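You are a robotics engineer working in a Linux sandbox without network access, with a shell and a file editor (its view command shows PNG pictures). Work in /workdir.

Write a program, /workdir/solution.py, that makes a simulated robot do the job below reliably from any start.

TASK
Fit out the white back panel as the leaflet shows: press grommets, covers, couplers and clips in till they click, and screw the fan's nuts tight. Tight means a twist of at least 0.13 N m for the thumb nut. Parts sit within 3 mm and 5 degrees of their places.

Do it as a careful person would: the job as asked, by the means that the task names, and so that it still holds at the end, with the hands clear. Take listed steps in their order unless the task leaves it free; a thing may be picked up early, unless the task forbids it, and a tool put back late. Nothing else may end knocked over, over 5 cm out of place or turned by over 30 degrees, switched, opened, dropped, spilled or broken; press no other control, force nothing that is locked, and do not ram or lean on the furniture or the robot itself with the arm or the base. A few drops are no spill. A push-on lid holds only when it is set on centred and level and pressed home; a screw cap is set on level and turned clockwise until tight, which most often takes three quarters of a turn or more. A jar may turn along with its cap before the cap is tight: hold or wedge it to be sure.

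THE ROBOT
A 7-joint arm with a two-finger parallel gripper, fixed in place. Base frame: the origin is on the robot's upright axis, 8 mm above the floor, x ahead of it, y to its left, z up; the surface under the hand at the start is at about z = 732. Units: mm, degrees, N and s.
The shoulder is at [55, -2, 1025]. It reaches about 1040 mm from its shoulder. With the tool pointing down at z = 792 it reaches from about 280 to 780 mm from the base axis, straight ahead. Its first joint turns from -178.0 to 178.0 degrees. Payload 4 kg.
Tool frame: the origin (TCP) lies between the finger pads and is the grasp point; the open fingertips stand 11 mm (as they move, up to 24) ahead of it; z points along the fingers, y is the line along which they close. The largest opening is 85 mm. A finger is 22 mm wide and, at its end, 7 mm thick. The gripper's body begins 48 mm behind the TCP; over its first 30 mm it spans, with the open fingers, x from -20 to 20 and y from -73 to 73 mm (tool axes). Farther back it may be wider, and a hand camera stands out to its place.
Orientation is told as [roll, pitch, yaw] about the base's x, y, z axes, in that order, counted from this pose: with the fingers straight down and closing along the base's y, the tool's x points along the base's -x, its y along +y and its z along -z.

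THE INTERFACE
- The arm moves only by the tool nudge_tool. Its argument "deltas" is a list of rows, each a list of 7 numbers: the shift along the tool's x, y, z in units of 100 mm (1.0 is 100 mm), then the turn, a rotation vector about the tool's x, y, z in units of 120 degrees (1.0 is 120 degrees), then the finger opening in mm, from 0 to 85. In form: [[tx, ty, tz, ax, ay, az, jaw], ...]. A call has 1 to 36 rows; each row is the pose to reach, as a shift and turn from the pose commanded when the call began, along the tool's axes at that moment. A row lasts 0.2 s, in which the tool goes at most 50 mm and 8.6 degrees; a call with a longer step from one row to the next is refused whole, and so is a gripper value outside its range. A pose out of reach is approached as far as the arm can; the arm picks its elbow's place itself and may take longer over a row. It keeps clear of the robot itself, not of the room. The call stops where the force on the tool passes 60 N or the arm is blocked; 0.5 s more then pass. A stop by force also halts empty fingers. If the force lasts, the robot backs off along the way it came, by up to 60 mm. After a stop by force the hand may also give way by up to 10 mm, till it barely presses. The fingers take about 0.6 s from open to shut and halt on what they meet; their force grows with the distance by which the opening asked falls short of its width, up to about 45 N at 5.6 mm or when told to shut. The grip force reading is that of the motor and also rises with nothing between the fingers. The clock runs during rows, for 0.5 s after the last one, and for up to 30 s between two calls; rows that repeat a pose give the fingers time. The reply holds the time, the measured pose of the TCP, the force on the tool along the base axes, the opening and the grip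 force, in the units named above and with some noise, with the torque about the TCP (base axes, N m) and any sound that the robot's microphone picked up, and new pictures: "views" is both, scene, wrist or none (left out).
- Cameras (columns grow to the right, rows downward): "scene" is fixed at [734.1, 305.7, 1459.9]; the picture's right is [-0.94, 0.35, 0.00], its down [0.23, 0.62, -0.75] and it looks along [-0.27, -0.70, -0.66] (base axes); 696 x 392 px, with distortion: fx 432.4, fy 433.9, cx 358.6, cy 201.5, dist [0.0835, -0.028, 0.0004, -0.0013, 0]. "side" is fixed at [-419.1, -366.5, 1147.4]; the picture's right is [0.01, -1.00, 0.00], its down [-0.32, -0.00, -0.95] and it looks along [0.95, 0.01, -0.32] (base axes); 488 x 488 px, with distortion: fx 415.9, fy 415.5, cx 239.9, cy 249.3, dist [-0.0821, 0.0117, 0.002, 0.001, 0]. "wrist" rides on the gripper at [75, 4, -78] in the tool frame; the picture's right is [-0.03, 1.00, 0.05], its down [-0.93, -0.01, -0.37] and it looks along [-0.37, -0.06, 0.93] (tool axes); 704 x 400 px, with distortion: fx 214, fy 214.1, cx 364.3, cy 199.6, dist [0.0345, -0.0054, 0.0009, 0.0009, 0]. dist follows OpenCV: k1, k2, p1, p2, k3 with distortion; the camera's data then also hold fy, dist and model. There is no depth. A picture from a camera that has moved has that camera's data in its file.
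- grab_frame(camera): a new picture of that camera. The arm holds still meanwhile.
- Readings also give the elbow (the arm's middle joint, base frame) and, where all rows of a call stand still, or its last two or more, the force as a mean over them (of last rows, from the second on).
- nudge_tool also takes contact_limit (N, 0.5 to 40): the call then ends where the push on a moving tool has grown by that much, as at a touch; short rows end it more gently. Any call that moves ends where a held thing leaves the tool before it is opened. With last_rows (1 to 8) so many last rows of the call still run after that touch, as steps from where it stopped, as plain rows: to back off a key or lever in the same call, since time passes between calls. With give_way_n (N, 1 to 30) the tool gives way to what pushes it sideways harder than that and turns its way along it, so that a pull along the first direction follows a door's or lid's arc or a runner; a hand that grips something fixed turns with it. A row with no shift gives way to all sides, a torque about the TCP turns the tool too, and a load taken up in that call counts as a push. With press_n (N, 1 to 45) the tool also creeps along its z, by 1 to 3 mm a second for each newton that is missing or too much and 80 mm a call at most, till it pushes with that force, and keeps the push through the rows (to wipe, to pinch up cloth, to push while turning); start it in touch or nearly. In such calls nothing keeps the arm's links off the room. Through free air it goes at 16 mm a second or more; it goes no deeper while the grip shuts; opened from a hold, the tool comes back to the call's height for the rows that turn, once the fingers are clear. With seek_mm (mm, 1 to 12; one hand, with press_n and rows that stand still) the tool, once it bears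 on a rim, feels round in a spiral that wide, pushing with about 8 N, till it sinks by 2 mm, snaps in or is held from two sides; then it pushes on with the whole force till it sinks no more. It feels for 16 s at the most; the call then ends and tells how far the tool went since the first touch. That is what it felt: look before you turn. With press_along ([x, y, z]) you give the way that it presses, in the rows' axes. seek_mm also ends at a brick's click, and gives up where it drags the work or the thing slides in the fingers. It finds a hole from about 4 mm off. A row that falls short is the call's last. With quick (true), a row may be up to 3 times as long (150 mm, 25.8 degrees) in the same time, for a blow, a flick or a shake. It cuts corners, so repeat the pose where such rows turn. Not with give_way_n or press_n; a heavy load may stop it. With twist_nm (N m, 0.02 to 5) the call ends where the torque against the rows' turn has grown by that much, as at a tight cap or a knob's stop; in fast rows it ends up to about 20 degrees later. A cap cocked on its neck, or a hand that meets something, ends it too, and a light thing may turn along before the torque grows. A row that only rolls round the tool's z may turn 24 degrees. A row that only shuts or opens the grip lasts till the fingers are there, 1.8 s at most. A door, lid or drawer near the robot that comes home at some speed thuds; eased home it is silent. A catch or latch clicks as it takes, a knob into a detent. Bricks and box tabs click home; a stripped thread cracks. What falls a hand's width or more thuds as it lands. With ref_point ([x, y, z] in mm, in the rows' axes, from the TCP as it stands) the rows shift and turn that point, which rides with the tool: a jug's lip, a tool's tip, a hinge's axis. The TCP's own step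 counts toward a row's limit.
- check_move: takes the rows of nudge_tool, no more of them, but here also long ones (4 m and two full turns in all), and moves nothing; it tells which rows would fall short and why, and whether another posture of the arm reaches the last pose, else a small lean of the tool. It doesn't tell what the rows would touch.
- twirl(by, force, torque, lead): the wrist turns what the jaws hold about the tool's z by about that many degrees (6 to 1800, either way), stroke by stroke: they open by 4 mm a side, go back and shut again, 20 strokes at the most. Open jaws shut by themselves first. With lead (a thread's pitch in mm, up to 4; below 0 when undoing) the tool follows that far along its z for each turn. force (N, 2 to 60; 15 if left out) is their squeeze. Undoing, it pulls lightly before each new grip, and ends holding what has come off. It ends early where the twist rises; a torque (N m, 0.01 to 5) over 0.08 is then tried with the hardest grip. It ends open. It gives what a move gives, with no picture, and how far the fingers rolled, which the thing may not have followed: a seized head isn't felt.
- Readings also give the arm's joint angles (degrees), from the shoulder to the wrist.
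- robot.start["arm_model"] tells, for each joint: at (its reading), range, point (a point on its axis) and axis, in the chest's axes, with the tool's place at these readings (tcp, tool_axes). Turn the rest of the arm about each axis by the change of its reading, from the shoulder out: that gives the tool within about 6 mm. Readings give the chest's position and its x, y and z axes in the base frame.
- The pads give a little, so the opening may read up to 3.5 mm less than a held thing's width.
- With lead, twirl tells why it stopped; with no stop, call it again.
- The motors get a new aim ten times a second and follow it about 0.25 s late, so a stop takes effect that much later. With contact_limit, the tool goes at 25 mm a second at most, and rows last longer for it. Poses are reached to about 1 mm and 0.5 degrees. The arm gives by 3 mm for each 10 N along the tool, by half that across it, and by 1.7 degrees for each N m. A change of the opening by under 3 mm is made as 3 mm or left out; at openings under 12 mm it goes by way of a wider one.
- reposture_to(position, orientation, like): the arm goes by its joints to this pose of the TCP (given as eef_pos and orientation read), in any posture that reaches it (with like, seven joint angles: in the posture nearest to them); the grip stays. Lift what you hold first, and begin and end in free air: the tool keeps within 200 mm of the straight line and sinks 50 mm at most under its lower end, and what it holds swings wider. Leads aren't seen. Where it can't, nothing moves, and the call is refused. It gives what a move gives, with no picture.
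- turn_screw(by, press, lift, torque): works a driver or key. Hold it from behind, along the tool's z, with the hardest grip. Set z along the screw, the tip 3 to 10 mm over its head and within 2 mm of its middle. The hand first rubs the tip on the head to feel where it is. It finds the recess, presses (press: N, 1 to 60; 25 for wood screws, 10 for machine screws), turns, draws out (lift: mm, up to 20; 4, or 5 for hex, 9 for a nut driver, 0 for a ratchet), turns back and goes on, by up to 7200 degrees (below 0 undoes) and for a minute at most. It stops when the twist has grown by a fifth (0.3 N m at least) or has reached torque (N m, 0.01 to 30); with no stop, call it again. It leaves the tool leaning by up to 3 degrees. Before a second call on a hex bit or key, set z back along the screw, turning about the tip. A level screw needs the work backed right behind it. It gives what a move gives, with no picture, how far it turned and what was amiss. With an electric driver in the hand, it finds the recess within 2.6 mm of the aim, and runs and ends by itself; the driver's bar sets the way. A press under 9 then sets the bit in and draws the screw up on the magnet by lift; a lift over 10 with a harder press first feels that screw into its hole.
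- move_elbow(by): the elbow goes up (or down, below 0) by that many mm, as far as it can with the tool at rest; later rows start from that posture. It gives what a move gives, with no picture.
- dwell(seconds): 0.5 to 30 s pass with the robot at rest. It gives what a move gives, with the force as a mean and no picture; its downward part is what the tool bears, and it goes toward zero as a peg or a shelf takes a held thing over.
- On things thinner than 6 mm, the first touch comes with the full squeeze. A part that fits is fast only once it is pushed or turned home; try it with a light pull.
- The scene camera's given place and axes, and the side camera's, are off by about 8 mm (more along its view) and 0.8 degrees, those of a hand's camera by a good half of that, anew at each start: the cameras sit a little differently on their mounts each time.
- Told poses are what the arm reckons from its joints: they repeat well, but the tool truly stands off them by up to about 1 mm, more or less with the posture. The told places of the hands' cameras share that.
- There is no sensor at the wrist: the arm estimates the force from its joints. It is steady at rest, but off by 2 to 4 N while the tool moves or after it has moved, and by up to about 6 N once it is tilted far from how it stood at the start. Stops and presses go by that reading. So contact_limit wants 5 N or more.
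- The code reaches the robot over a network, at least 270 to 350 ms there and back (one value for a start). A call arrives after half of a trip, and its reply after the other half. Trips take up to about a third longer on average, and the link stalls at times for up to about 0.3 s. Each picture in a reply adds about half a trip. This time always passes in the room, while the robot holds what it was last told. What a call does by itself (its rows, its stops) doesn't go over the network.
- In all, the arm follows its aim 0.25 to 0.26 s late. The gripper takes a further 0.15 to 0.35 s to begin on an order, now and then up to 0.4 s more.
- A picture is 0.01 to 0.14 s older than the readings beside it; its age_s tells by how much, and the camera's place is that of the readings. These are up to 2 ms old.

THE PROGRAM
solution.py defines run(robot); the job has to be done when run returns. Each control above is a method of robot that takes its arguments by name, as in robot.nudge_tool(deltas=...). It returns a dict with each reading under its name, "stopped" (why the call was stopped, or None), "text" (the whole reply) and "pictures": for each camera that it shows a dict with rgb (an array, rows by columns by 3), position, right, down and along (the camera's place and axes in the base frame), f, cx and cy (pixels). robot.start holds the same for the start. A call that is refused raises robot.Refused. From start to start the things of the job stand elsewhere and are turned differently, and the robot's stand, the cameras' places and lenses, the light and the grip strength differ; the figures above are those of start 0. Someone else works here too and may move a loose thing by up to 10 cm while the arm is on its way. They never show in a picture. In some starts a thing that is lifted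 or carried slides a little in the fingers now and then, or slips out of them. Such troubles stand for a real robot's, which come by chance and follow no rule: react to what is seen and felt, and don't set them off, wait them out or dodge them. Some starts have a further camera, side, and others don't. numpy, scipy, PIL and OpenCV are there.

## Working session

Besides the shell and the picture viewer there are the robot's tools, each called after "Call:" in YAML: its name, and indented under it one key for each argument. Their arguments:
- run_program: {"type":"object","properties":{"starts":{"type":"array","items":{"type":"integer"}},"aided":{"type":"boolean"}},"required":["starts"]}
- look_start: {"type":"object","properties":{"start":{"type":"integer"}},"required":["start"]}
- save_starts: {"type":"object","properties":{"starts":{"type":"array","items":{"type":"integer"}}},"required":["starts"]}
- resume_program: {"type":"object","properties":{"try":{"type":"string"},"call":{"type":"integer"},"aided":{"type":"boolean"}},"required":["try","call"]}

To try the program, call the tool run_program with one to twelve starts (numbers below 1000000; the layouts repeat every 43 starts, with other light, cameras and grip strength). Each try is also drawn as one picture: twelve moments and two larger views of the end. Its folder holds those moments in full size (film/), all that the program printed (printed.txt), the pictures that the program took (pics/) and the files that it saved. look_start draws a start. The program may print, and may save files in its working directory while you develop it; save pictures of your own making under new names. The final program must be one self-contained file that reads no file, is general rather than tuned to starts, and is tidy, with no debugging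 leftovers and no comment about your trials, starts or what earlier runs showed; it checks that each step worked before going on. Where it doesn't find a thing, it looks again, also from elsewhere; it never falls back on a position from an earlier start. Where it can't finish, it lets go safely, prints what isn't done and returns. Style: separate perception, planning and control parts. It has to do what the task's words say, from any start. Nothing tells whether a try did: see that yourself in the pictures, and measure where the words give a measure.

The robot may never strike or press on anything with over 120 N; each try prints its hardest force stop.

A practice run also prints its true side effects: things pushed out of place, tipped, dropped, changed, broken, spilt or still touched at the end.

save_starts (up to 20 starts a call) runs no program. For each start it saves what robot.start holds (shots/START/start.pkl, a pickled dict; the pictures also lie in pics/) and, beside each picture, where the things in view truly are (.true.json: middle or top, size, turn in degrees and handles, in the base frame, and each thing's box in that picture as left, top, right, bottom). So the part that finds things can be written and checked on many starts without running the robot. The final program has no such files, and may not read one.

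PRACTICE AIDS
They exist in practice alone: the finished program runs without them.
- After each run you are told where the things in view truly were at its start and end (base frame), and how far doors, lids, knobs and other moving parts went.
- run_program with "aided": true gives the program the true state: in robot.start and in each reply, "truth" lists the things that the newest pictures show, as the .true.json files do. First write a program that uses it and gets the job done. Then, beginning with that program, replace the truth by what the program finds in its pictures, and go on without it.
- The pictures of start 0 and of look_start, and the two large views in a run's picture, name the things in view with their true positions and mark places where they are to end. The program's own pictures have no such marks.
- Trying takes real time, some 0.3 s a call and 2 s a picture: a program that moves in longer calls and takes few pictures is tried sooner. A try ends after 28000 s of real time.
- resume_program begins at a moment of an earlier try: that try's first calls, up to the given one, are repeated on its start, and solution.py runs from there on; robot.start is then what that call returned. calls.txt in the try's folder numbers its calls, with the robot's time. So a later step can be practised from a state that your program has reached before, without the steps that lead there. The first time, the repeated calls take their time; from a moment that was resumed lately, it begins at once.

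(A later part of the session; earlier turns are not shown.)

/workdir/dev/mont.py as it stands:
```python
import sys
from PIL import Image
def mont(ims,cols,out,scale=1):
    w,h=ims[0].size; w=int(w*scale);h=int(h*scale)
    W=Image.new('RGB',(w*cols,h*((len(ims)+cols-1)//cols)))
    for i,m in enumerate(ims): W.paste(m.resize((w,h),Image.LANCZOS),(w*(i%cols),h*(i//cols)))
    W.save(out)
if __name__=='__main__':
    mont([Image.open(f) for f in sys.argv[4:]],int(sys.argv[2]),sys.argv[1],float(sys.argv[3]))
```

View /workdir/dev/a.png

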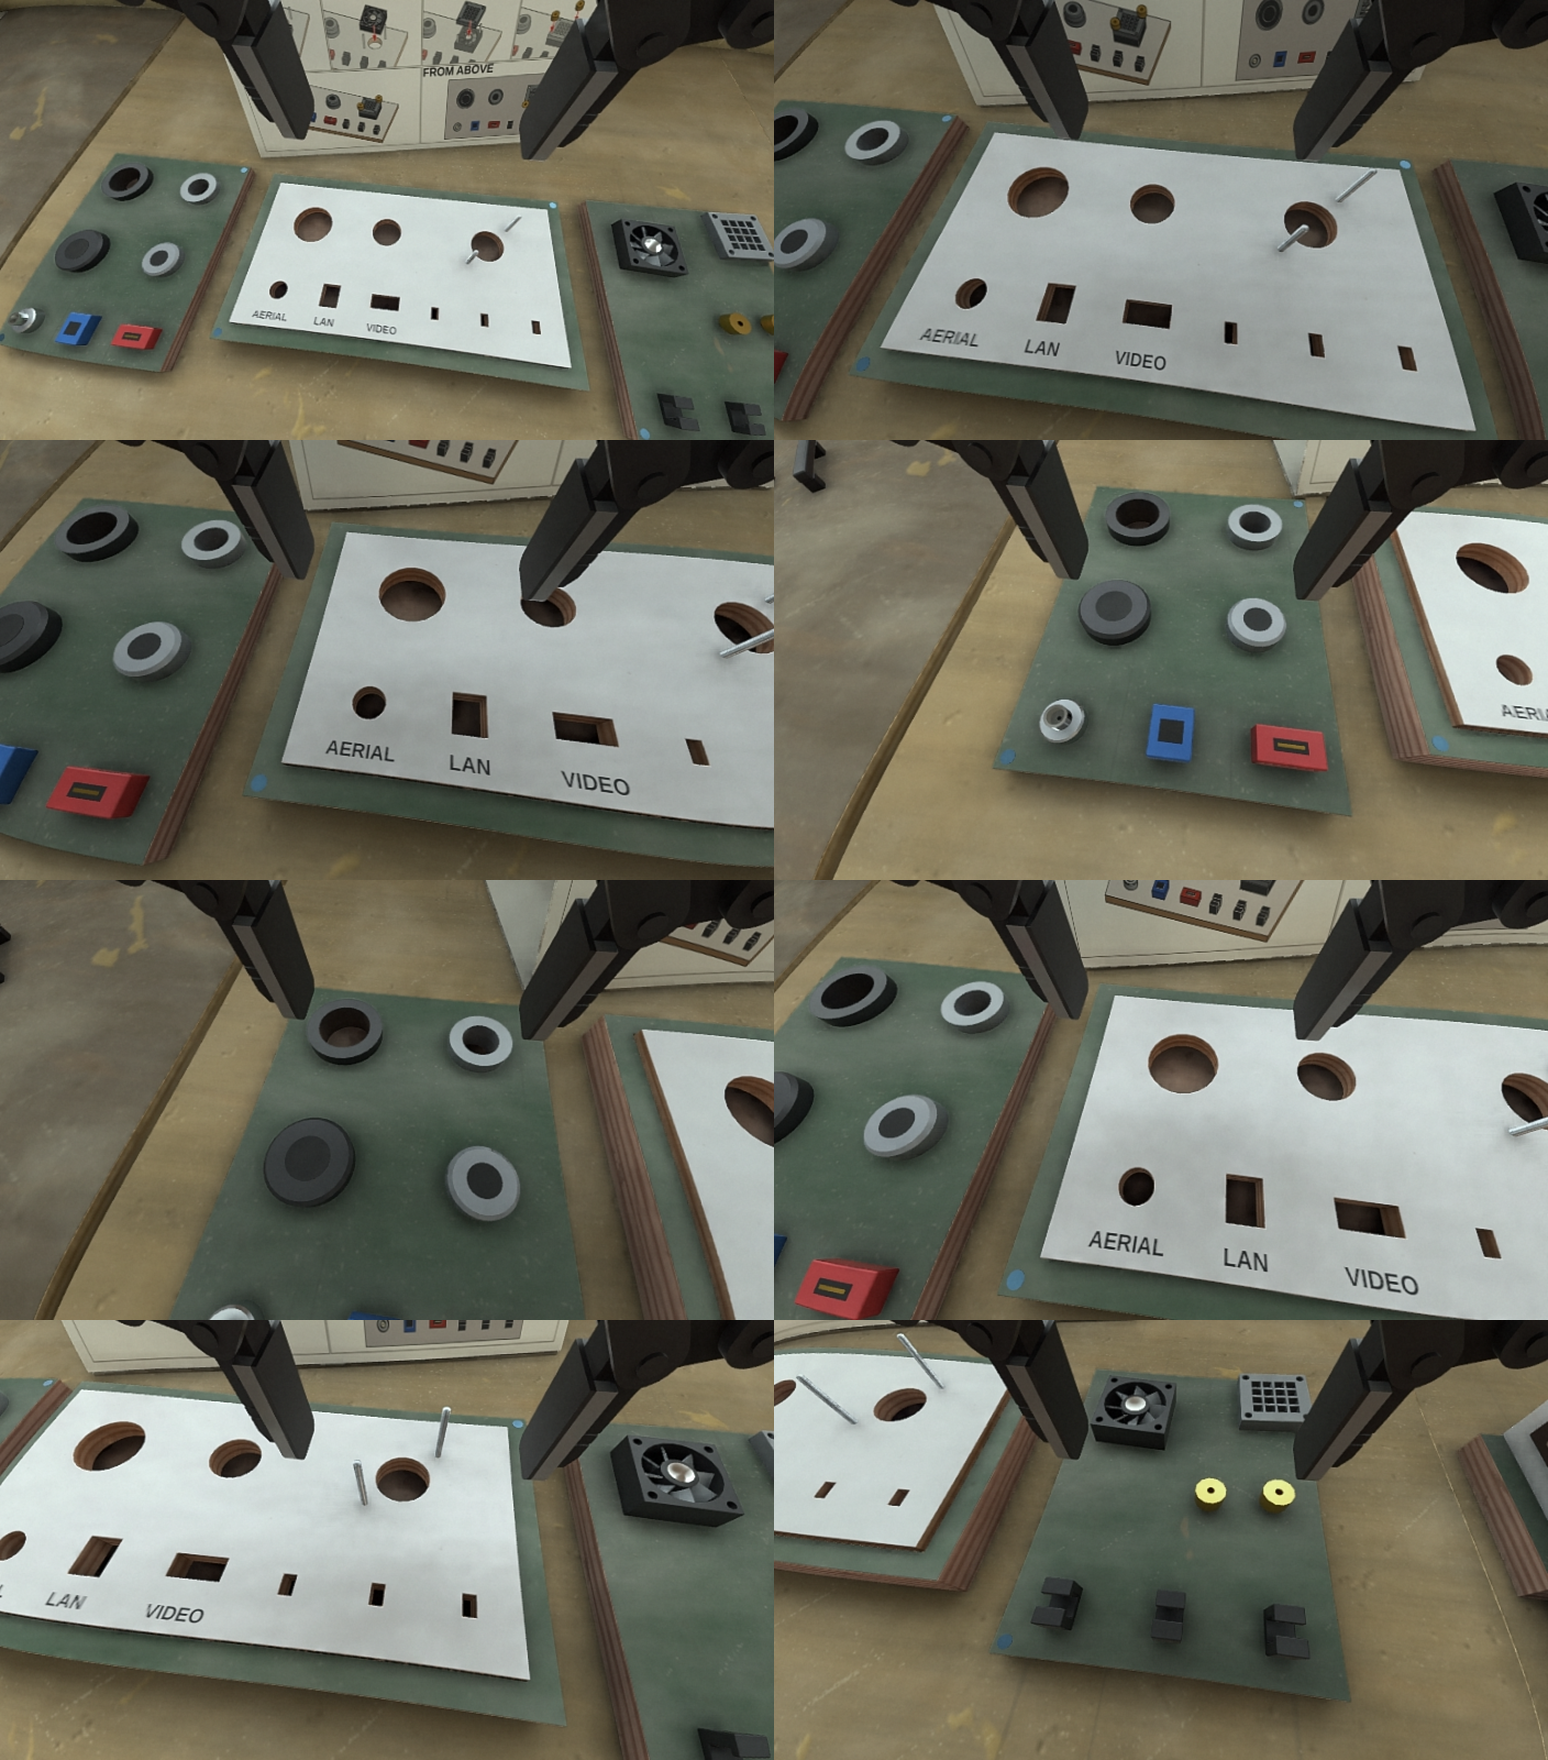

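View /workdir/dev/b.png

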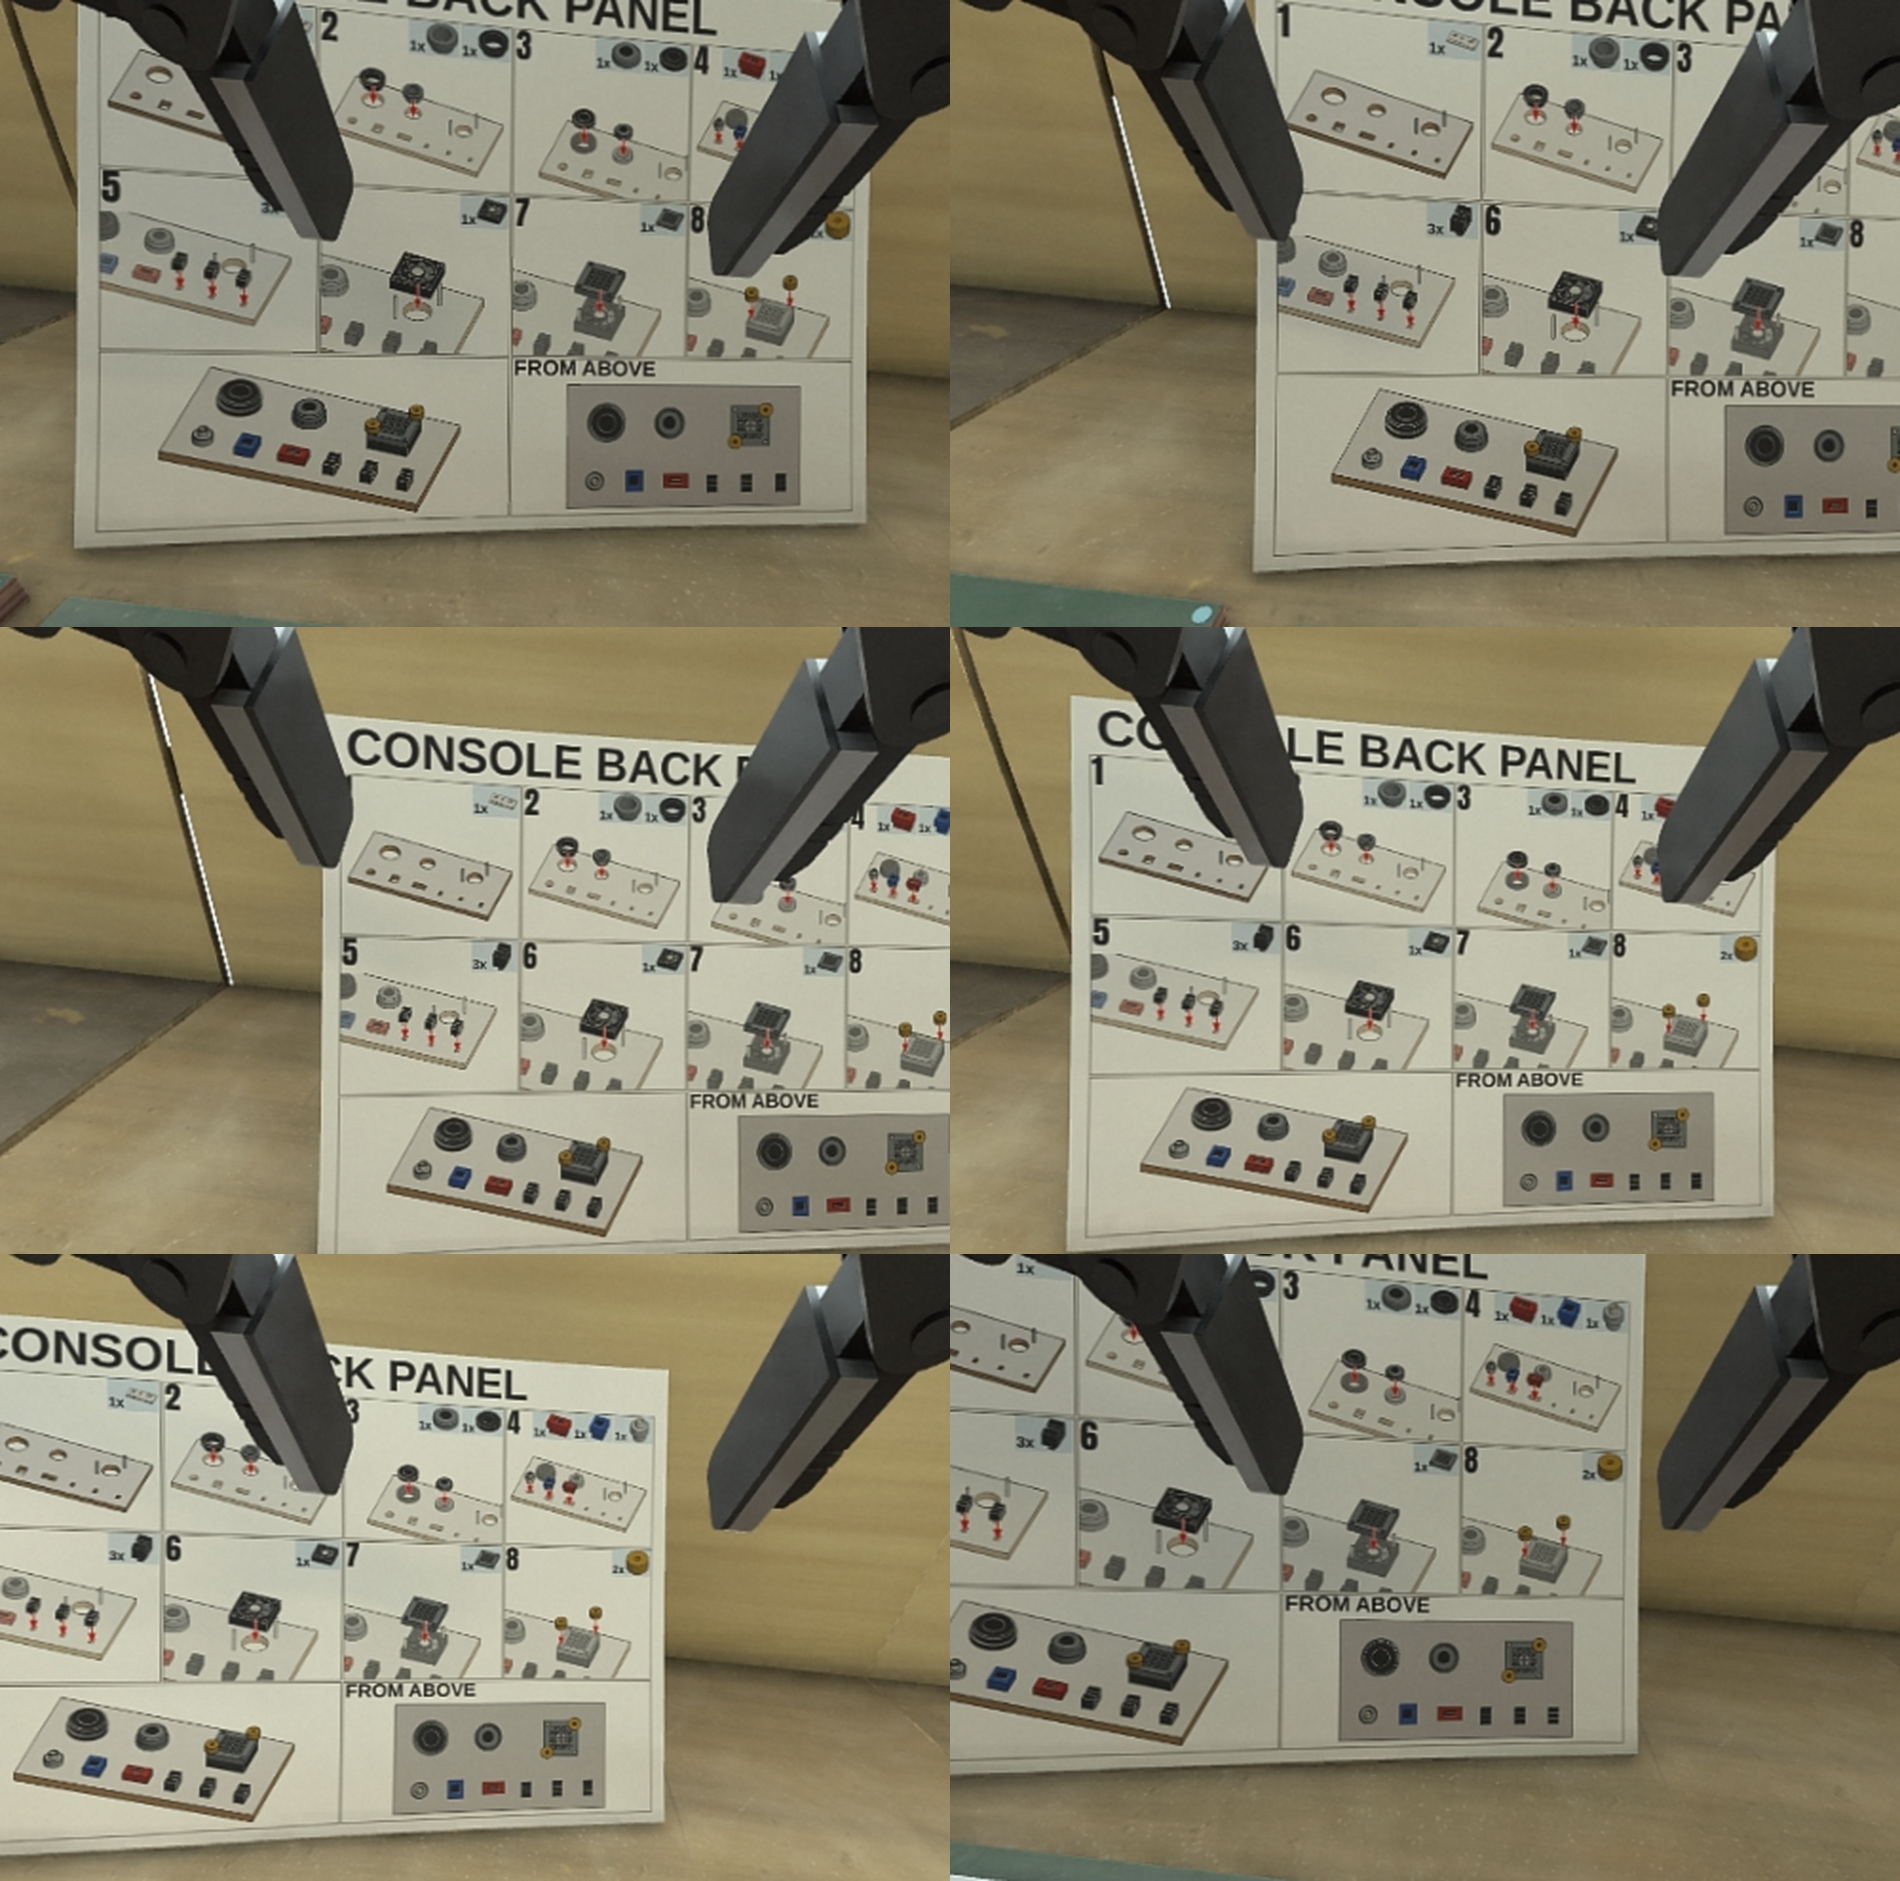

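```bash
cd /workdir
cat > solution.py <<'E'
import numpy as np, pickle
from scipy.spatial.transform import Rotation as Ro
R0=np.diag([-1.,1,-1])
def rot(o): return Ro.from_euler('xyz',o,degrees=True).as_matrix()@R0
class A:
    def __init__(s,r):
        s.r=r; s.p=np.array(r.start['eef_pos'],float); s.R=rot(r.start['orientation']); s.jaw=85
    def go(s,p,R,views='none',step=40,**k):
        p=np.array(p,float)
        d=s.R.T@(p-s.p); w=Ro.from_matrix(s.R.T@R).as_rotvec(degrees=True)
        n=int(max(1,np.ceil(np.linalg.norm(d)/step),np.ceil(np.linalg.norm(w)/8)))
        rows=[list(d*i/n/100)+list(w*i/n/120)+[s.jaw] for i in range(1,n+1)]
        rows+= [rows[-1]]*3
        o=s.r.nudge_tool(deltas=rows,views=views,**k)
        s.p=p;s.R=R
        print((np.array(o['eef_pos'])-p).round(1),Ro.from_matrix(rot(o['orientation'])@R.T).as_rotvec(degrees=True).round(1),o['stopped'],o['joint angles'],o['wrist_force'])
        return o
def run(robot):
    a=A(robot)
    T=robot.start['truth']
    P=[t for t in T if t['name']=='back panel'][0]
    yaw=P['yaw']; c=np.array(P['centre'][:2]+[P['foot_top_z'][0]],float)
    Rp=Ro.from_euler('z',yaw,degrees=True).as_matrix()
    W=lambda x,y,z:c+Rp@np.array([x,y,z])
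    Y=lambda d,t=0:rot([0,0,yaw+270+d])@Ro.from_euler('y',t,degrees=True).as_matrix()
    out=[]
    def shot(p,R):
        o=a.go(p,R,views='wrist'); out.append({k:v for k,v in o.items()})
    shot(W(0,0,150),Y(-90))
    shot(W(0,0,90),Y(-90))
    shot(W(0,0,90),Y(-45))
    shot(W(0,0,90),Y(0))
    shot(W(0,0,90),Y(45))
    shot(W(0,0,90),Y(90))
    shot(W(0,-40,90),Y(0,20))
    shot(W(0,-40,90),Y(0,-20))
    for x,y in [(-100,-30),(-100,-90),(-20,-60),(-20,-110),(75,-35),(90,-100)]:
        shot(W(x,y,45 if x<50 else 62),Y(0))
    for x,y in [(-285,-20),(-285,-90),(-285,-160),(285,-20),(285,-90),(285,-160)]:
        shot(W(x,y,40),Y(0))
    shot(W(285,-60,120),Y(0))
    for g in (60,40,20,0):
        a.jaw=g
        shot(W(0,0,90),Y(0))
    pickle.dump(out,open('out.pkl','wb'))
E
```

```text
(no output)
```

Call:
run_program:
  starts: [10]
  aided: true

```text
start 10: the program ran to its end; ended at 63 s after 25 calls; force stops 0; side effects: none; picture: runs/005_start10/film.png
truly, at the start (base frame, mm): cooling fan middle [314.0, -542.0, 763.0], turned -140.0 degrees; fan guard middle [254.0, -586.0, 760.0], turned -132.0 degrees; large grommet middle [642.0, -64.0, 754.0], turned -125.0 degrees; small grommet middle [593.0, -135.0, 754.0], turned -125.0 degrees; large grommet cover middle [572.0, -16.0, 757.0], turned -125.0 degrees; small grommet cover middle [523.0, -87.0, 757.0], turned -125.0 degrees; aerial coupler middle [522.0, 34.0, 758.0], turned -125.0 degrees; network coupler middle [490.0, -11.0, 756.0], turned -125.0 degrees; video coupler middle [458.0, -57.0, 756.0], turned -125.0 degrees; cable clip middle [197.0, -435.0, 759.0], turned -125.0 degrees; cable clip middle [166.0, -480.0, 759.0], turned -125.0 degrees; cable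 clip middle [134.0, -525.0, 759.0], turned -125.0 degrees; thumb nut middle [264.0, -506.0, 762.0], turned -33.0 degrees; thumb nut middle [191.0, -549.0, 762.0], turned -126.0 degrees; back panel middle [406.0, -300.0, 779.0], turned -125.0 degrees; leaflet middle [580.0, -431.0, 872.0], turned -128.0 degrees
truly, at the end (base frame, mm): cooling fan middle [314.0, -542.0, 763.0], turned -140.0 degrees; fan guard middle [254.0, -586.0, 760.0], turned -132.0 degrees; large grommet middle [642.0, -64.0, 754.0], turned -125.0 degrees; small grommet middle [593.0, -135.0, 754.0], turned -125.0 degrees; large grommet cover middle [572.0, -16.0, 757.0], turned -125.0 degrees; small grommet cover middle [523.0, -87.0, 757.0], turned -125.0 degrees; aerial coupler middle [522.0, 34.0, 758.0], turned -125.0 degrees; network coupler middle [490.0, -11.0, 756.0], turned -125.0 degrees; video coupler middle [458.0, -57.0, 756.0], turned -125.0 degrees; cable clip middle [197.0, -435.0, 759.0], turned -125.0 degrees; cable clip middle [166.0, -480.0, 759.0], turned -125.0 degrees; cable clip middle [134.0, -525.0, 759.0], turned -125.0 degrees; thumb nut middle [264.0, -506.0, 762.0], turned -33.0 degrees; thumb nut middle [191.0, -549.0, 762.0], turned -126.0 degrees; back panel middle [406.0, -300.0, 779.0], turned -125.0 degrees; leaflet middle [580.0, -431.0, 872.0], turned -128.0 degrees
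8.6, 5.1, 96.2, -2.9, 55.6, -81.2] [0.0, -0.3, -0.5]
[-0.2 -0.2  0.2] [-0.1 -0.1 -0. ] None [-38.9, 33.5, 3.3, 100.9, -2.6, 45.5, -81.5] [-0.3, -0.2, -1.5]
[ 0.3 -0.3 -0.7] [-0.   0.1  0. ] None [-46.4, 34.2, -7.9, 100.3, 6.3, 45.9, -44.5] [-0.9, -0.2, -1.2]
[ 0.  -0.5 -0.2] [-0.   0.1  0. ] None [-54.8, 35.8, -20.7, 100.0, 16.5, 47.3, -8.7] [0.9, -1.0, -0.5]
[ 0.   0.  -0.7] [-0.1  0.1  0.1] None [-62.4, 38.5, -33.1, 99.8, 26.7, 49.7, 27.5] [-0.6, -0.5, -0.7]
[-0.2  0.  -0.4] [-0.1 -0.2  0.1] None [-69.3, 42.3, -45.1, 99.8, 36.5, 53.4, 64.1] [-0.3, -1.0, -1.3]
[ 0.1 -0.4  0. ] [-0.3 -0.3  0.2] None [-53.8, 23.6, -12.6, 128.5, 15.1, 8.5, -6.3] [-0.2, -0.5, -1.5]
[-0.1  0.1 -0.2] [-0.  0. -0.] None [-43.7, 42.3, -5.7, 87.5, 5.4, 70.4, 1.1] [-0.7, -0.7, -1.2]
[ 0.  -0.1 -0.3] [-0.1 -0.1 -0.1] None [-32.0, 36.1, -5.5, 108.6, 5.6, 35.5, -12.1] [0.3, -1.7, -1.3]
[ 0.3  0.2 -0.3] [-0.1 -0.1 -0.1] None [-30.8, 31.3, -5.2, 119.8, 5.6, 29.0, -13.6] [0.3, -1.7, -2.0]
[-0.2  0.1 -0.2] [ 0.   0.  -0.1] None [-43.4, 33.4, -6.0, 114.8, 6.2, 32.0, -1.9] [-0.5, -1.2, 0.4]
[ 0.2 -0.2 -0.3] [-0.1 -0.1 -0.1] None [-44.1, 29.6, -5.8, 124.0, 6.4, 26.6, -1.7] [0.2, -1.0, -1.7]
[ 0.2 -0.2 -0.5] [-0.1 -0.1 -0.1] None [-57.1, 35.1, -8.3, 106.0, 7.5, 39.4, 9.4] [0.8, -0.1, -1.7]
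[-0.2 -0.  -0.4] [-0.1 -0.1 -0.1] None [-62.4, 30.2, -8.4, 116.9, 7.7, 33.4, 13.7] [1.6, -0.5, -0.5]
[ 0.4 -0.  -0.6] [ 0.   0.  -0.1] None [-8.7, 42.4, -3.4, 94.9, 3.4, 42.7, -31.4] [-0.5, -1.7, -2.0]
[ 0.1 -0.8 -0.3] [-0.1 -0.1 -0.1] None [-5.2, 37.2, -4.3, 107.4, 4.5, 35.6, -37.0] [-0.7, -1.4, -1.1]
[ 0.3 -0.1  0.2] [ 0.   0.  -0.1] None [1.0, 32.6, -3.6, 118.2, 4.0, 29.3, -42.6] [0.6, -1.0, -0.7]
[ 0.1 -0.1 -0.2] [ 0.   0.  -0.1] None [-78.1, 48.0, -10.0, 83.1, 9.7, 49.8, 30.0] [0.2, -0.3, -1.0]
[ 0.6  0.  -0.5] [-0.1 -0.1 -0.1] None [-84.6, 42.9, -11.5, 95.3, 11.5, 43.0, 32.6] [-0.1, -1.8, -1.1]
[ 0.3 -0.  -0.1] [-0.1 -0.1 -0.1] None [-91.4, 38.5, -11.6, 105.5, 12.0, 37.1, 37.6] [-0.1, -1.8, -1.4]
[ 0.3  0.2 -0.3] [-0.1 -0.1 -0.1] None [-82.6, 38.1, -12.4, 86.1, 9.1, 56.7, 32.7] [-0.4, -0.3, -1.1]
[ 0.4 -0.3 -0.4] [ 0.   0.  -0.1] None [-49.2, 34.5, -12.1, 100.3, 9.5, 46.1, -2.5] [-0.4, -1.1, -1.1]
[ 0.3 -0.4 -0.3] [-0.1 -0.1 -0.1] None [-49.2, 34.5, -12.1, 100.3, 9.5, 46.1, -2.5] [-0.4, -1.2, -1.3]
[ 0.3 -0.3 -0.3] [-0.1 -0.1 -0.1] None [-49.2, 34.5, -12.1, 100.3, 9.5, 46.1, -2.5] [-0.3, -1.1, -1.2]
[ 0.3 -0.3 -0.3] [-0.1 -0.1 -0.1] None [-49.2, 34.5, -12.1, 100.3, 9.5, 46.1, -2.5] [-0.3, -1.2, -1.3]
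```

Call:
save_starts:
  starts: [46,47,48,49,50,51,52,53,54,55,56,57,58,59,60,71,81,92,135,178]

```text
shots/46: start.pkl, pics/000_scene.true.json, pics/000_wrist.true.json, pics/000_side.true.json
shots/47: start.pkl, pics/000_scene.true.json, pics/000_wrist.true.json, pics/000_side.true.json
shots/48: start.pkl, pics/000_scene.true.json, pics/000_wrist.true.json, pics/000_side.true.json
shots/49: start.pkl, pics/000_scene.true.json, pics/000_wrist.true.json, pics/000_side.true.json
shots/50: start.pkl, pics/000_scene.true.json, pics/000_wrist.true.json, pics/000_side.true.json
shots/51: start.pkl, pics/000_scene.true.json, pics/000_wrist.true.json, pics/000_side.true.json
shots/52: start.pkl, pics/000_scene.true.json, pics/000_wrist.true.json, pics/000_side.true.json
shots/53: start.pkl, pics/000_scene.true.json, pics/000_wrist.true.json, pics/000_side.true.json
shots/54: start.pkl, pics/000_scene.true.json, pics/000_wrist.true.json, pics/000_side.true.json
shots/55: start.pkl, pics/000_scene.true.json, pics/000_wrist.true.json, pics/000_side.true.json
shots/56: start.pkl, pics/000_scene.true.json, pics/000_wrist.true.json, pics/000_side.true.json
shots/57: start.pkl, pics/000_scene.true.json, pics/000_wrist.true.json, pics/000_side.true.json
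shots/58: start.pkl, pics/000_scene.true.json, pics/000_wrist.true.json, pics/000_side.true.json
shots/59: start.pkl, pics/000_scene.true.json, pics/000_wrist.true.json, pics/000_side.true.json
shots/60: start.pkl, pics/000_scene.true.json, pics/000_wrist.true.json, pics/000_side.true.json
shots/71: start.pkl, pics/000_scene.true.json, pics/000_wrist.true.json, pics/000_side.true.json
shots/81: start.pkl, pics/000_scene.true.json, pics/000_wrist.true.json, pics/000_side.true.json
shots/92: start.pkl, pics/000_scene.true.json, pics/000_wrist.true.json, pics/000_side.true.json
shots/135: start.pkl, pics/000_scene.true.json, pics/000_wrist.true.json, pics/000_side.true.json
shots/178: start.pkl, pics/000_scene.true.json, pics/000_wrist.true.json, pics/000_side.true.json
```

```bash
cd /workdir; python3 dev/lay.py | sed -n '/^46 /,$p' | grep -v -E "leaflet|drawer|edge pull" | cut -c1-110; python3 - <<'E'
import sys; sys.path.insert(0,'/workdir/dev')
from mont import *
import pickle
o=pickle.load(open('/workdir/runs/005_start10/out.pkl','rb'))
ims=[Image.fromarray(x['pictures']['wrist']['rgb']) for x in o]
mont([ims[i] for i in (3,6,8,12,14,16,17,19)],2,'/workdir/dev/a.png',1.25)
E
```

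```text
46 ['scene', 'wrist', 'side'] [283.7, -344.6, 1007.5] [-0.1, 0.0, 0.0] panel [571.0, -328.0, 775.0] -121.0 15 
47 ['scene', 'wrist', 'side'] [440.3, -132.1, 1044.5] [0.0, 0.0, 0.1] panel [433.0, -403.0, 776.0] -139.0 15 r
48 ['scene', 'wrist', 'side'] [293.3, -337.7, 1072.3] [0.1, 0.0, -0.1] panel [374.0, -401.0, 775.0] -137.0 16 
49 ['scene', 'wrist', 'side'] [292.1, -355.5, 1049.6] [0.0, 0.0, -0.1] panel [359.0, -425.0, 780.0] -147.0 16 
     small grommet cover [-173.  129.] [-16.   1.] [34.0, 34.0, 17.0] 71.0 0
50 NO PANEL [479.7, -32.0, 1029.6] [('cooling fan', [303.0, -628.0, 764.0]), ('fan guard', [240.0, -677.0, 761
51 ['scene', 'wrist', 'side'] [450.7, -282.1, 1073.5] [0.0, 0.0, 0.1] panel [384.0, -510.0, 776.0] -138.0 15 r
52 NO PANEL [-7.7, -375.9, 1066.7] [('cooling fan', [231.0, -740.0, 754.0]), ('fan guard', [166.0, -801.0, 751
53 ['scene', 'wrist', 'side'] [271.4, -382.7, 996.7] [0.0, 0.0, -0.1] panel [406.0, -300.0, 779.0] -125.0 16 r
54 NO PANEL [74.4, -369.1, 1091.8] [('cooling fan', [284.0, -639.0, 762.0]), ('fan guard', [215.0, -670.0, 759
55 NO PANEL [-4.7, -375.6, 1079.3] [('cooling fan', [253.0, -618.0, 754.0]), ('fan guard', [172.0, -674.0, 751
56 NO PANEL [-4.6, -376.0, 1096.0] [('cooling fan', [220.0, -663.0, 767.0]), ('fan guard', [177.0, -740.0, 764
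57 NO PANEL [459.8, 5.4, 1097.1] [('cooling fan', [369.0, -612.0, 767.0]), ('fan guard', [316.0, -659.0, 764.0
58 ['scene', 'wrist', 'side'] [462.1, -286.1, 1053.2] [0.0, 0.0, 0.1] panel [487.0, -466.0, 781.0] -138.0 15 r
60 ['scene', 'wrist', 'side'] [501.9, -164.0, 1009.8] [0.0, 0.1, 0.0] panel [497.0, -344.0, 775.0] -136.0 15 r
71 ['scene', 'wrist', 'side'] [441.4, -128.9, 1095.6] [0.0, 0.0, 0.0] panel [435.0, -404.0, 779.0] -136.0 15 r
     network coupler [-285.  -96.] [-11.  11.] [21.0, 25.0, 22.0] -4.0 0
81 NO PANEL [488.5, 51.6, 1060.2] [('cooling fan', [449.0, -607.0, 758.0]), ('fan guard', [399.0, -672.0, 755.
86 ['scene', 'wrist', 'side'] [431.7, -329.6, 1055.7] [0.0, 0.0, 0.0] panel [510.0, -414.0, 771.0] -137.0 16 r
92 ['scene', 'wrist', 'side'] [99.5, -448.9, 1072.5] [0.0, 0.0, 0.0] panel [359.0, -425.0, 780.0] -147.0 16 r=
     small grommet cover [-173.  129.] [-16.   1.] [34.0, 34.0, 17.0] 71.0 0
135 ['scene', 'wrist', 'side'] [139.8, -349.5, 1102.4] [0.0, 0.1, 0.0] panel [359.0, -425.0, 780.0] -147.0 15 
     small grommet cover [-173.  129.] [-16.   1.] [34.0, 34.0, 17.0] 71.0 0
178 ['scene', 'wrist', 'side'] [354.6, -293.2, 1073.5] [0.0, -0.2, -0.1] panel [359.0, -425.0, 780.0] -147.0 1
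     small grommet cover [-173.  129.] [-16.   1.] [34.0, 34.0, 17.0] 71.0 0
```

View /workdir/dev/a.png

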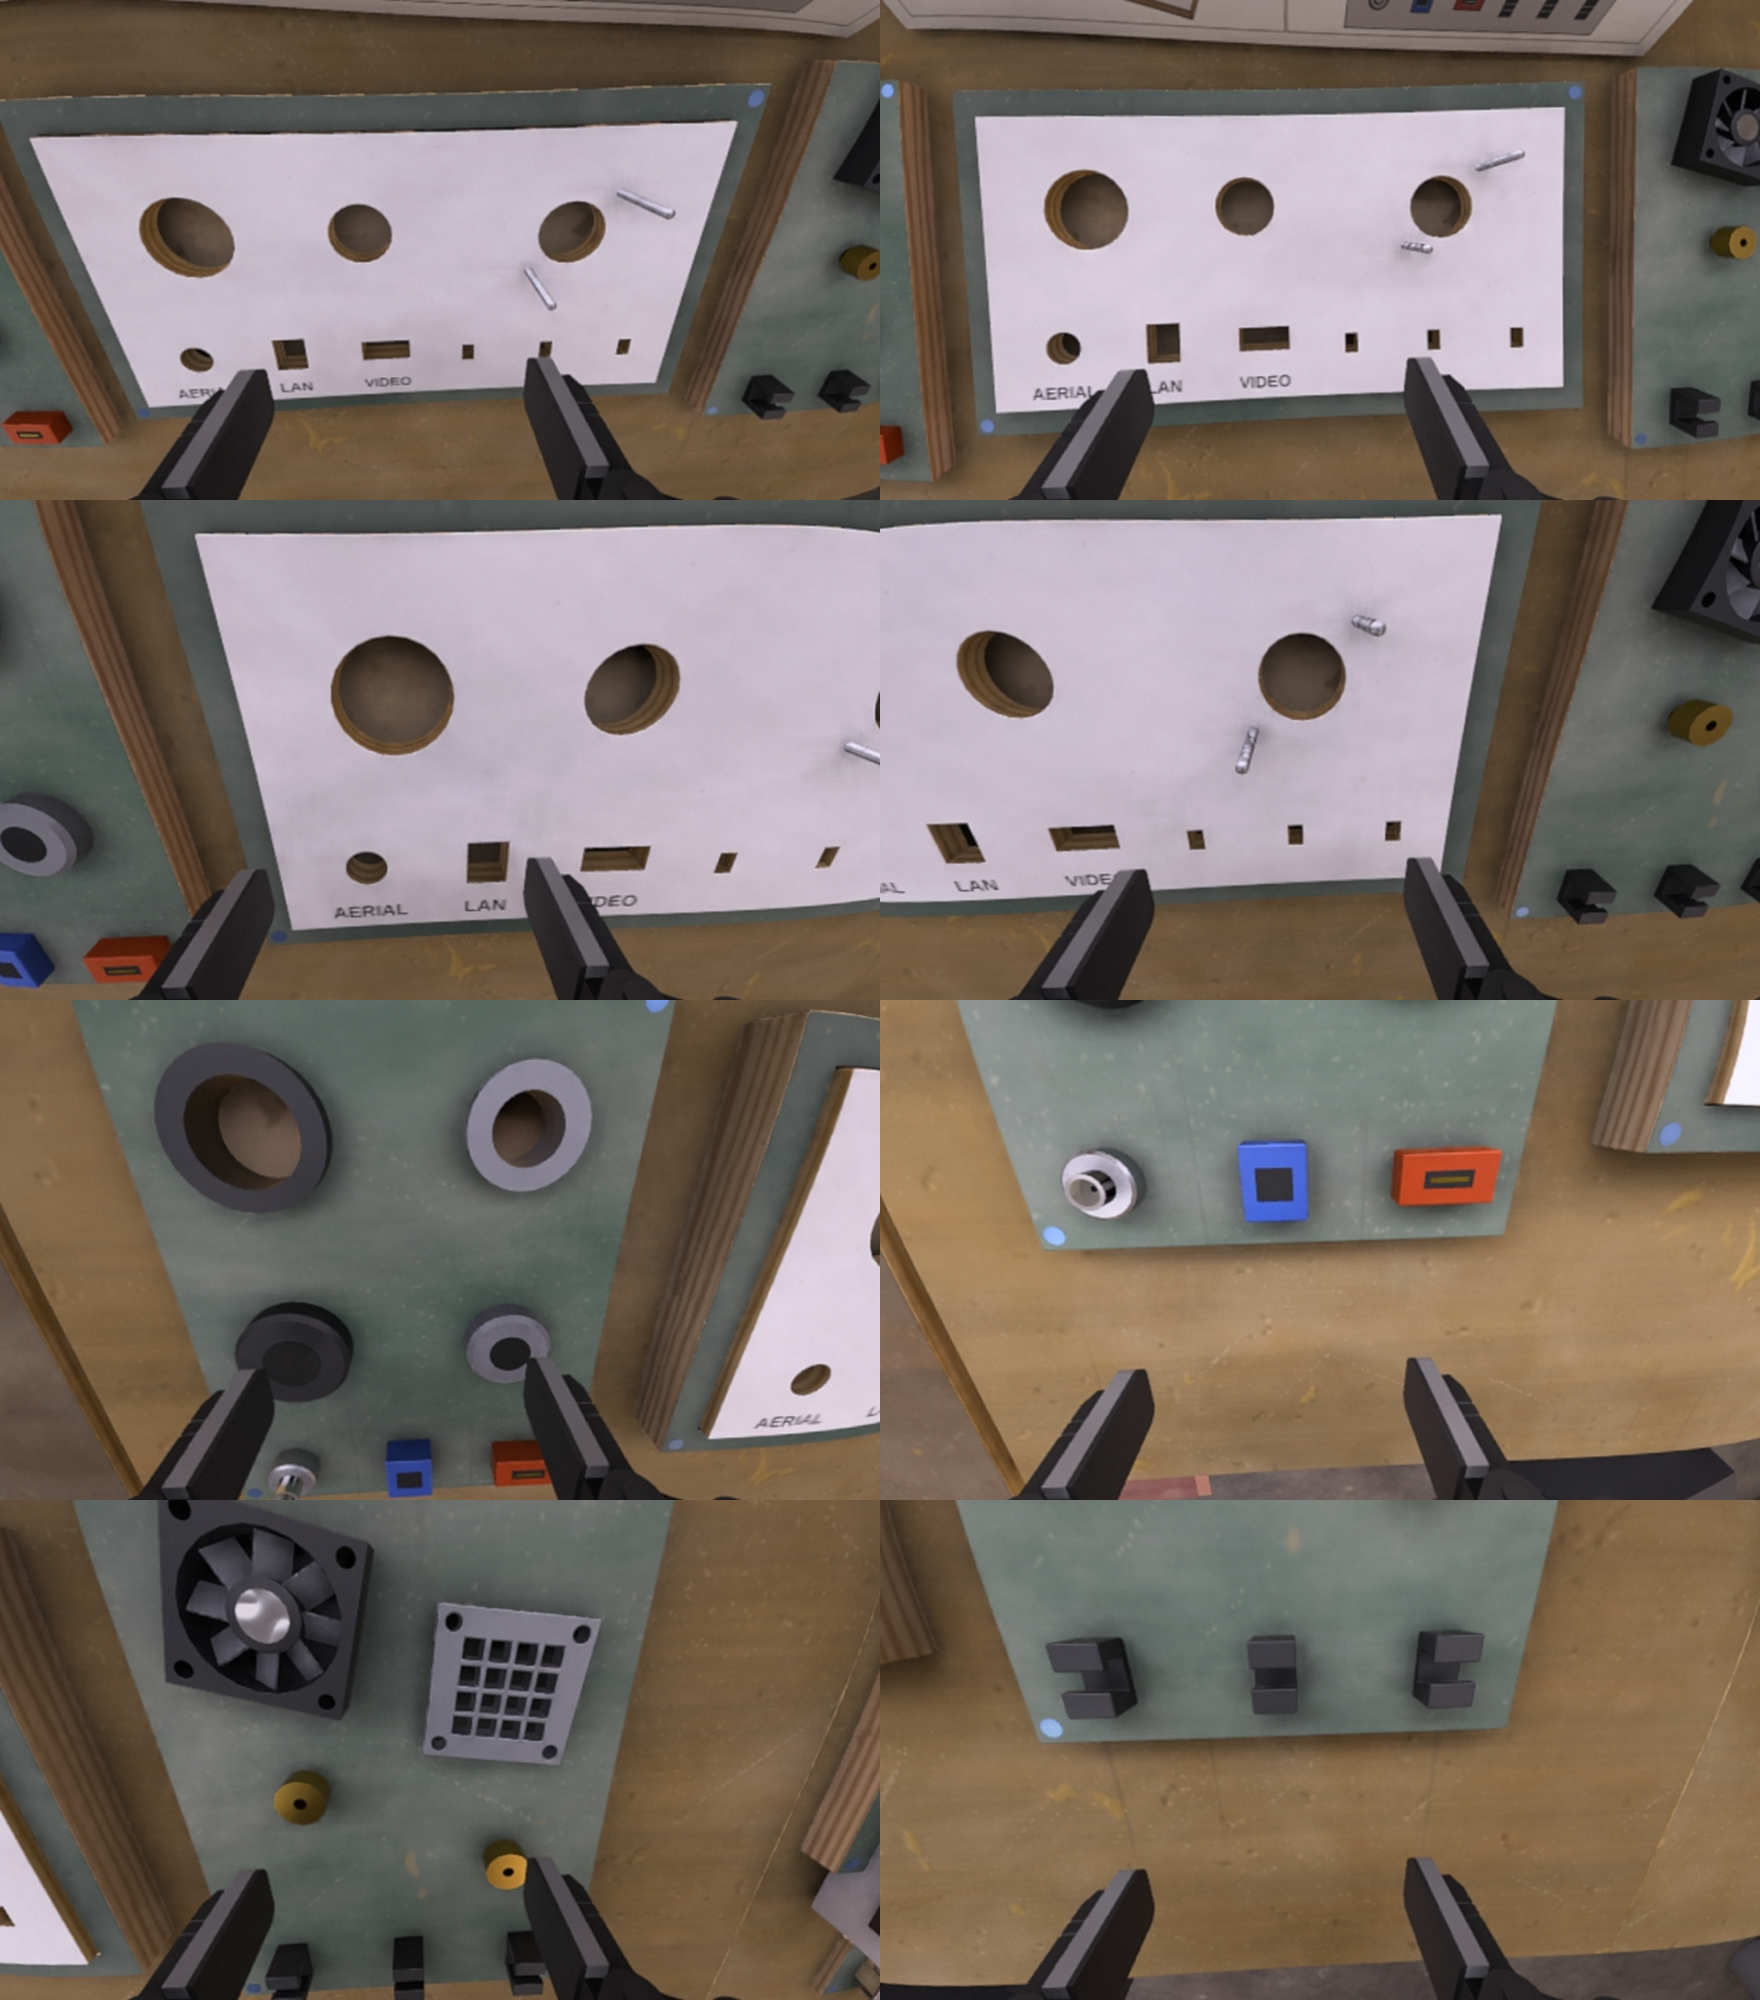

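```bash
cd /workdir; mkdir -p src; cat > src/a_geom.py <<'E'
import numpy as np
import cv2
from scipy.optimize import least_squares
from scipy.spatial.transform import Rotation

# ======================================================================================
# Geometry: poses are 4 x 4 matrices, lengths mm, angles degrees
# ======================================================================================

UP = np.array([0.0, 0.0, 1.0])
TOOL_DOWN = np.diag([-1.0, 1.0, -1.0])


def pose(position=(0, 0, 0), rotation=np.eye(3)):
    T = np.eye(4)
    T[:3, :3] = rotation
    T[:3, 3] = position
    return T


def turn(vector):
    return Rotation.from_rotvec(np.asarray(vector, float), degrees=True).as_matrix()


def turn_of(rotation):
    return Rotation.from_matrix(rotation[:3, :3]).as_rotvec(degrees=True)


def flat(x, y, z, yaw=0.0):
    return pose((x, y, z), turn((0, 0, yaw)))


def twist(six):
    return pose(six[:3], turn(six[3:6]))


def inverse(T):
    return pose(-T[:3, :3].T @ T[:3, 3], T[:3, :3].T)


def apply(T, points):
    return np.asarray(points, float) @ T[:3, :3].T + T[:3, 3]


def raised(T, by):
    return pose((0, 0, by)) @ T


def yaw_of(T):
    return np.degrees(np.arctan2(T[1, 0], T[0, 0]))


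def tilt_of(T):
    return np.degrees(np.arccos(np.clip(T[2, 2], -1, 1)))


def wrap(angle, period=360.0):
    return (angle + period / 2) % period - period / 2


def norm(vector):
    return float(np.linalg.norm(vector))


def reading_pose(reply):
    angles = Rotation.from_euler("xyz", reply["orientation"], degrees=True)
    return pose(reply["eef_pos"], angles.as_matrix() @ TOOL_DOWN)

E
cat > src/b_view.py <<'E'

# ======================================================================================
# Perception 1: pictures
# ======================================================================================


class View:
    """A picture with its lens and the pose of its camera in the base frame."""

    def __init__(self, picture):
        self.rgb = np.asarray(picture["rgb"])[..., :3].astype(np.float32)
        self.height, self.width = self.rgb.shape[:2]
        axes = np.column_stack([picture["right"], picture["down"], picture["along"]])
        self.told = pose(picture["position"], Rotation.from_matrix(axes).as_matrix())
        self.pose = self.told.copy()
        self.focal = np.array([picture["f"], picture.get("fy", picture["f"])], float)
        self.centre = np.array([picture["cx"], picture["cy"]], float)
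        self.dist = np.zeros(5)
        given = np.asarray(picture.get("dist", []), float)[:5]
        self.dist[:len(given)] = given
        k1, k2, _, _, k3 = self.dist
        r2 = np.linspace(0, 9, 400)
        folds = 1 + 3 * k1 * r2 + 5 * k2 * r2 ** 2 + 7 * k3 * r2 ** 3 < 0.35
        self.widest = r2[np.argmax(folds)] if folds.any() else r2[-1]
        self.blocked = np.zeros((self.height, self.width), bool)

    def pixels(self, local):
        """Pixels of points given in the camera's frame, and whether the lens covers them."""
        depth = np.maximum(local[..., 2], 1.0)
        x, y = local[..., 0] / depth, local[..., 1] / depth
        r2 = x * x + y * y
        covered = (local[..., 2] > 1.0) & (r2 < self.widest)
        r2 = np.minimum(r2, self.widest)
        k1, k2, p1, p2, k3 = self.dist
        gain = 1 + r2 * (k1 + r2 * (k2 + r2 * k3))
        u = x * gain + 2 * p1 * x * y + p2 * (r2 + 2 * x * x)
        v = y * gain + p1 * (r2 + 2 * y * y) + 2 * p2 * x * y
        return np.stack([u, v], -1) * self.focal + self.centre, covered

    def project(self, points):
        return self.pixels(apply(inverse(self.pose), points))

    def shows(self, uv, margin=3):
        inside = ((uv[..., 0] > margin) & (uv[..., 0] < self.width - 1 - margin)
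                  & (uv[..., 1] > margin) & (uv[..., 1] < self.height - 1 - margin))
        column = np.clip(np.round(uv[..., 0]), 0, self.width - 1).astype(int)
        row = np.clip(np.round(uv[..., 1]), 0, self.height - 1).astype(int)
        return inside & ~self.blocked[row, column]

    def sample(self, uv, image=None):
        uv = np.asarray(uv, np.float32)
        grid = uv if uv.ndim == 3 else uv[None]
        out = cv2.remap(self.rgb if image is None else image, grid[..., 0], grid[..., 1],
                        cv2.INTER_CUBIC, borderMode=cv2.BORDER_REPLICATE)
        return out if uv.ndim == 3 else out[0]

    def plan(self, frame, xs, ys):
        """The picture as it would lie on the plane z = 0 of a frame, and where it is valid."""
        gx, gy = np.meshgrid(xs, ys)
        uv, covered = self.project(apply(frame, np.dstack([gx, gy, np.zeros_like(gx)])))
        return self.sample(uv), covered & self.shows(uv, 1)

E
cat > dev/common.py <<'E'
import sys,pickle,glob,json,os
sys.path.insert(0,'/workdir/dev')
for _f in sorted(glob.glob('/workdir/src/[a-y]_*.py')):
    exec(compile(open(_f).read(),_f,'exec'))
from PIL import Image
from mont import mont
np.set_printoptions(suppress=True,precision=2,linewidth=170)
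def toim(a): return Image.fromarray(np.clip(a,0,255).astype(np.uint8))
E
cat > dev/t1.py <<'E'
from common import *
o=pickle.load(open('/workdir/runs/005_start10/out.pkl','rb'))
V=[View(x['pictures']['wrist']) for x in o]
print(V[0].focal,V[0].centre,V[0].dist,V[0].widest)
for v,x in list(zip(V,o))[:8]:
    E=inverse(reading_pose(x))@v.told
    print(E[:3,3],turn_of(E))
P=flat(406,-300,762,-125)
xs=np.arange(-170,170,.25);ys=np.arange(95,-95,-.25)
ims=[]
for i in (6,3):
    im,ok=V[i].plan(P,xs,ys); im[~ok]=0
    im=np.ascontiguousarray(im)
    for x in range(-160,161,20): cv2.line(im,(int((x+170)*4),0),(int((x+170)*4),759),(255,0,0) if x else (0,255,0),1)
    for y in range(-80,81,20): cv2.line(im,(0,int((95-y)*4)),(1359,int((95-y)*4)),(255,0,0) if y else (0,255,0),1)
    ims.append(toim(im))
mont(ims,1,'/workdir/dev/a.png')
E
python3 dev/t1.py
```

```text
[270.3 270.8] [343.  194.2] [ 0.07 -0.04 -0.   -0.    0.  ] 2.661654135338346
[ 83.41   0.98 -80.3 ] [-19.84 -16.31  89.42]
[ 83.32   1.34 -80.2 ] [-19.82 -16.35  89.43]
[ 83.89   1.22 -80.3 ] [-19.77 -16.31  89.44]
[ 83.77   1.08 -80.34] [-19.78 -16.25  89.46]
[ 83.74   1.37 -80.34] [-19.8  -16.22  89.43]
[ 83.61   1.46 -80.5 ] [-19.79 -16.26  89.51]
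[ 83.85   0.79 -79.88] [-19.84 -16.28  89.48]
[ 83.6    1.1  -80.23] [-19.68 -16.32  89.45]
```

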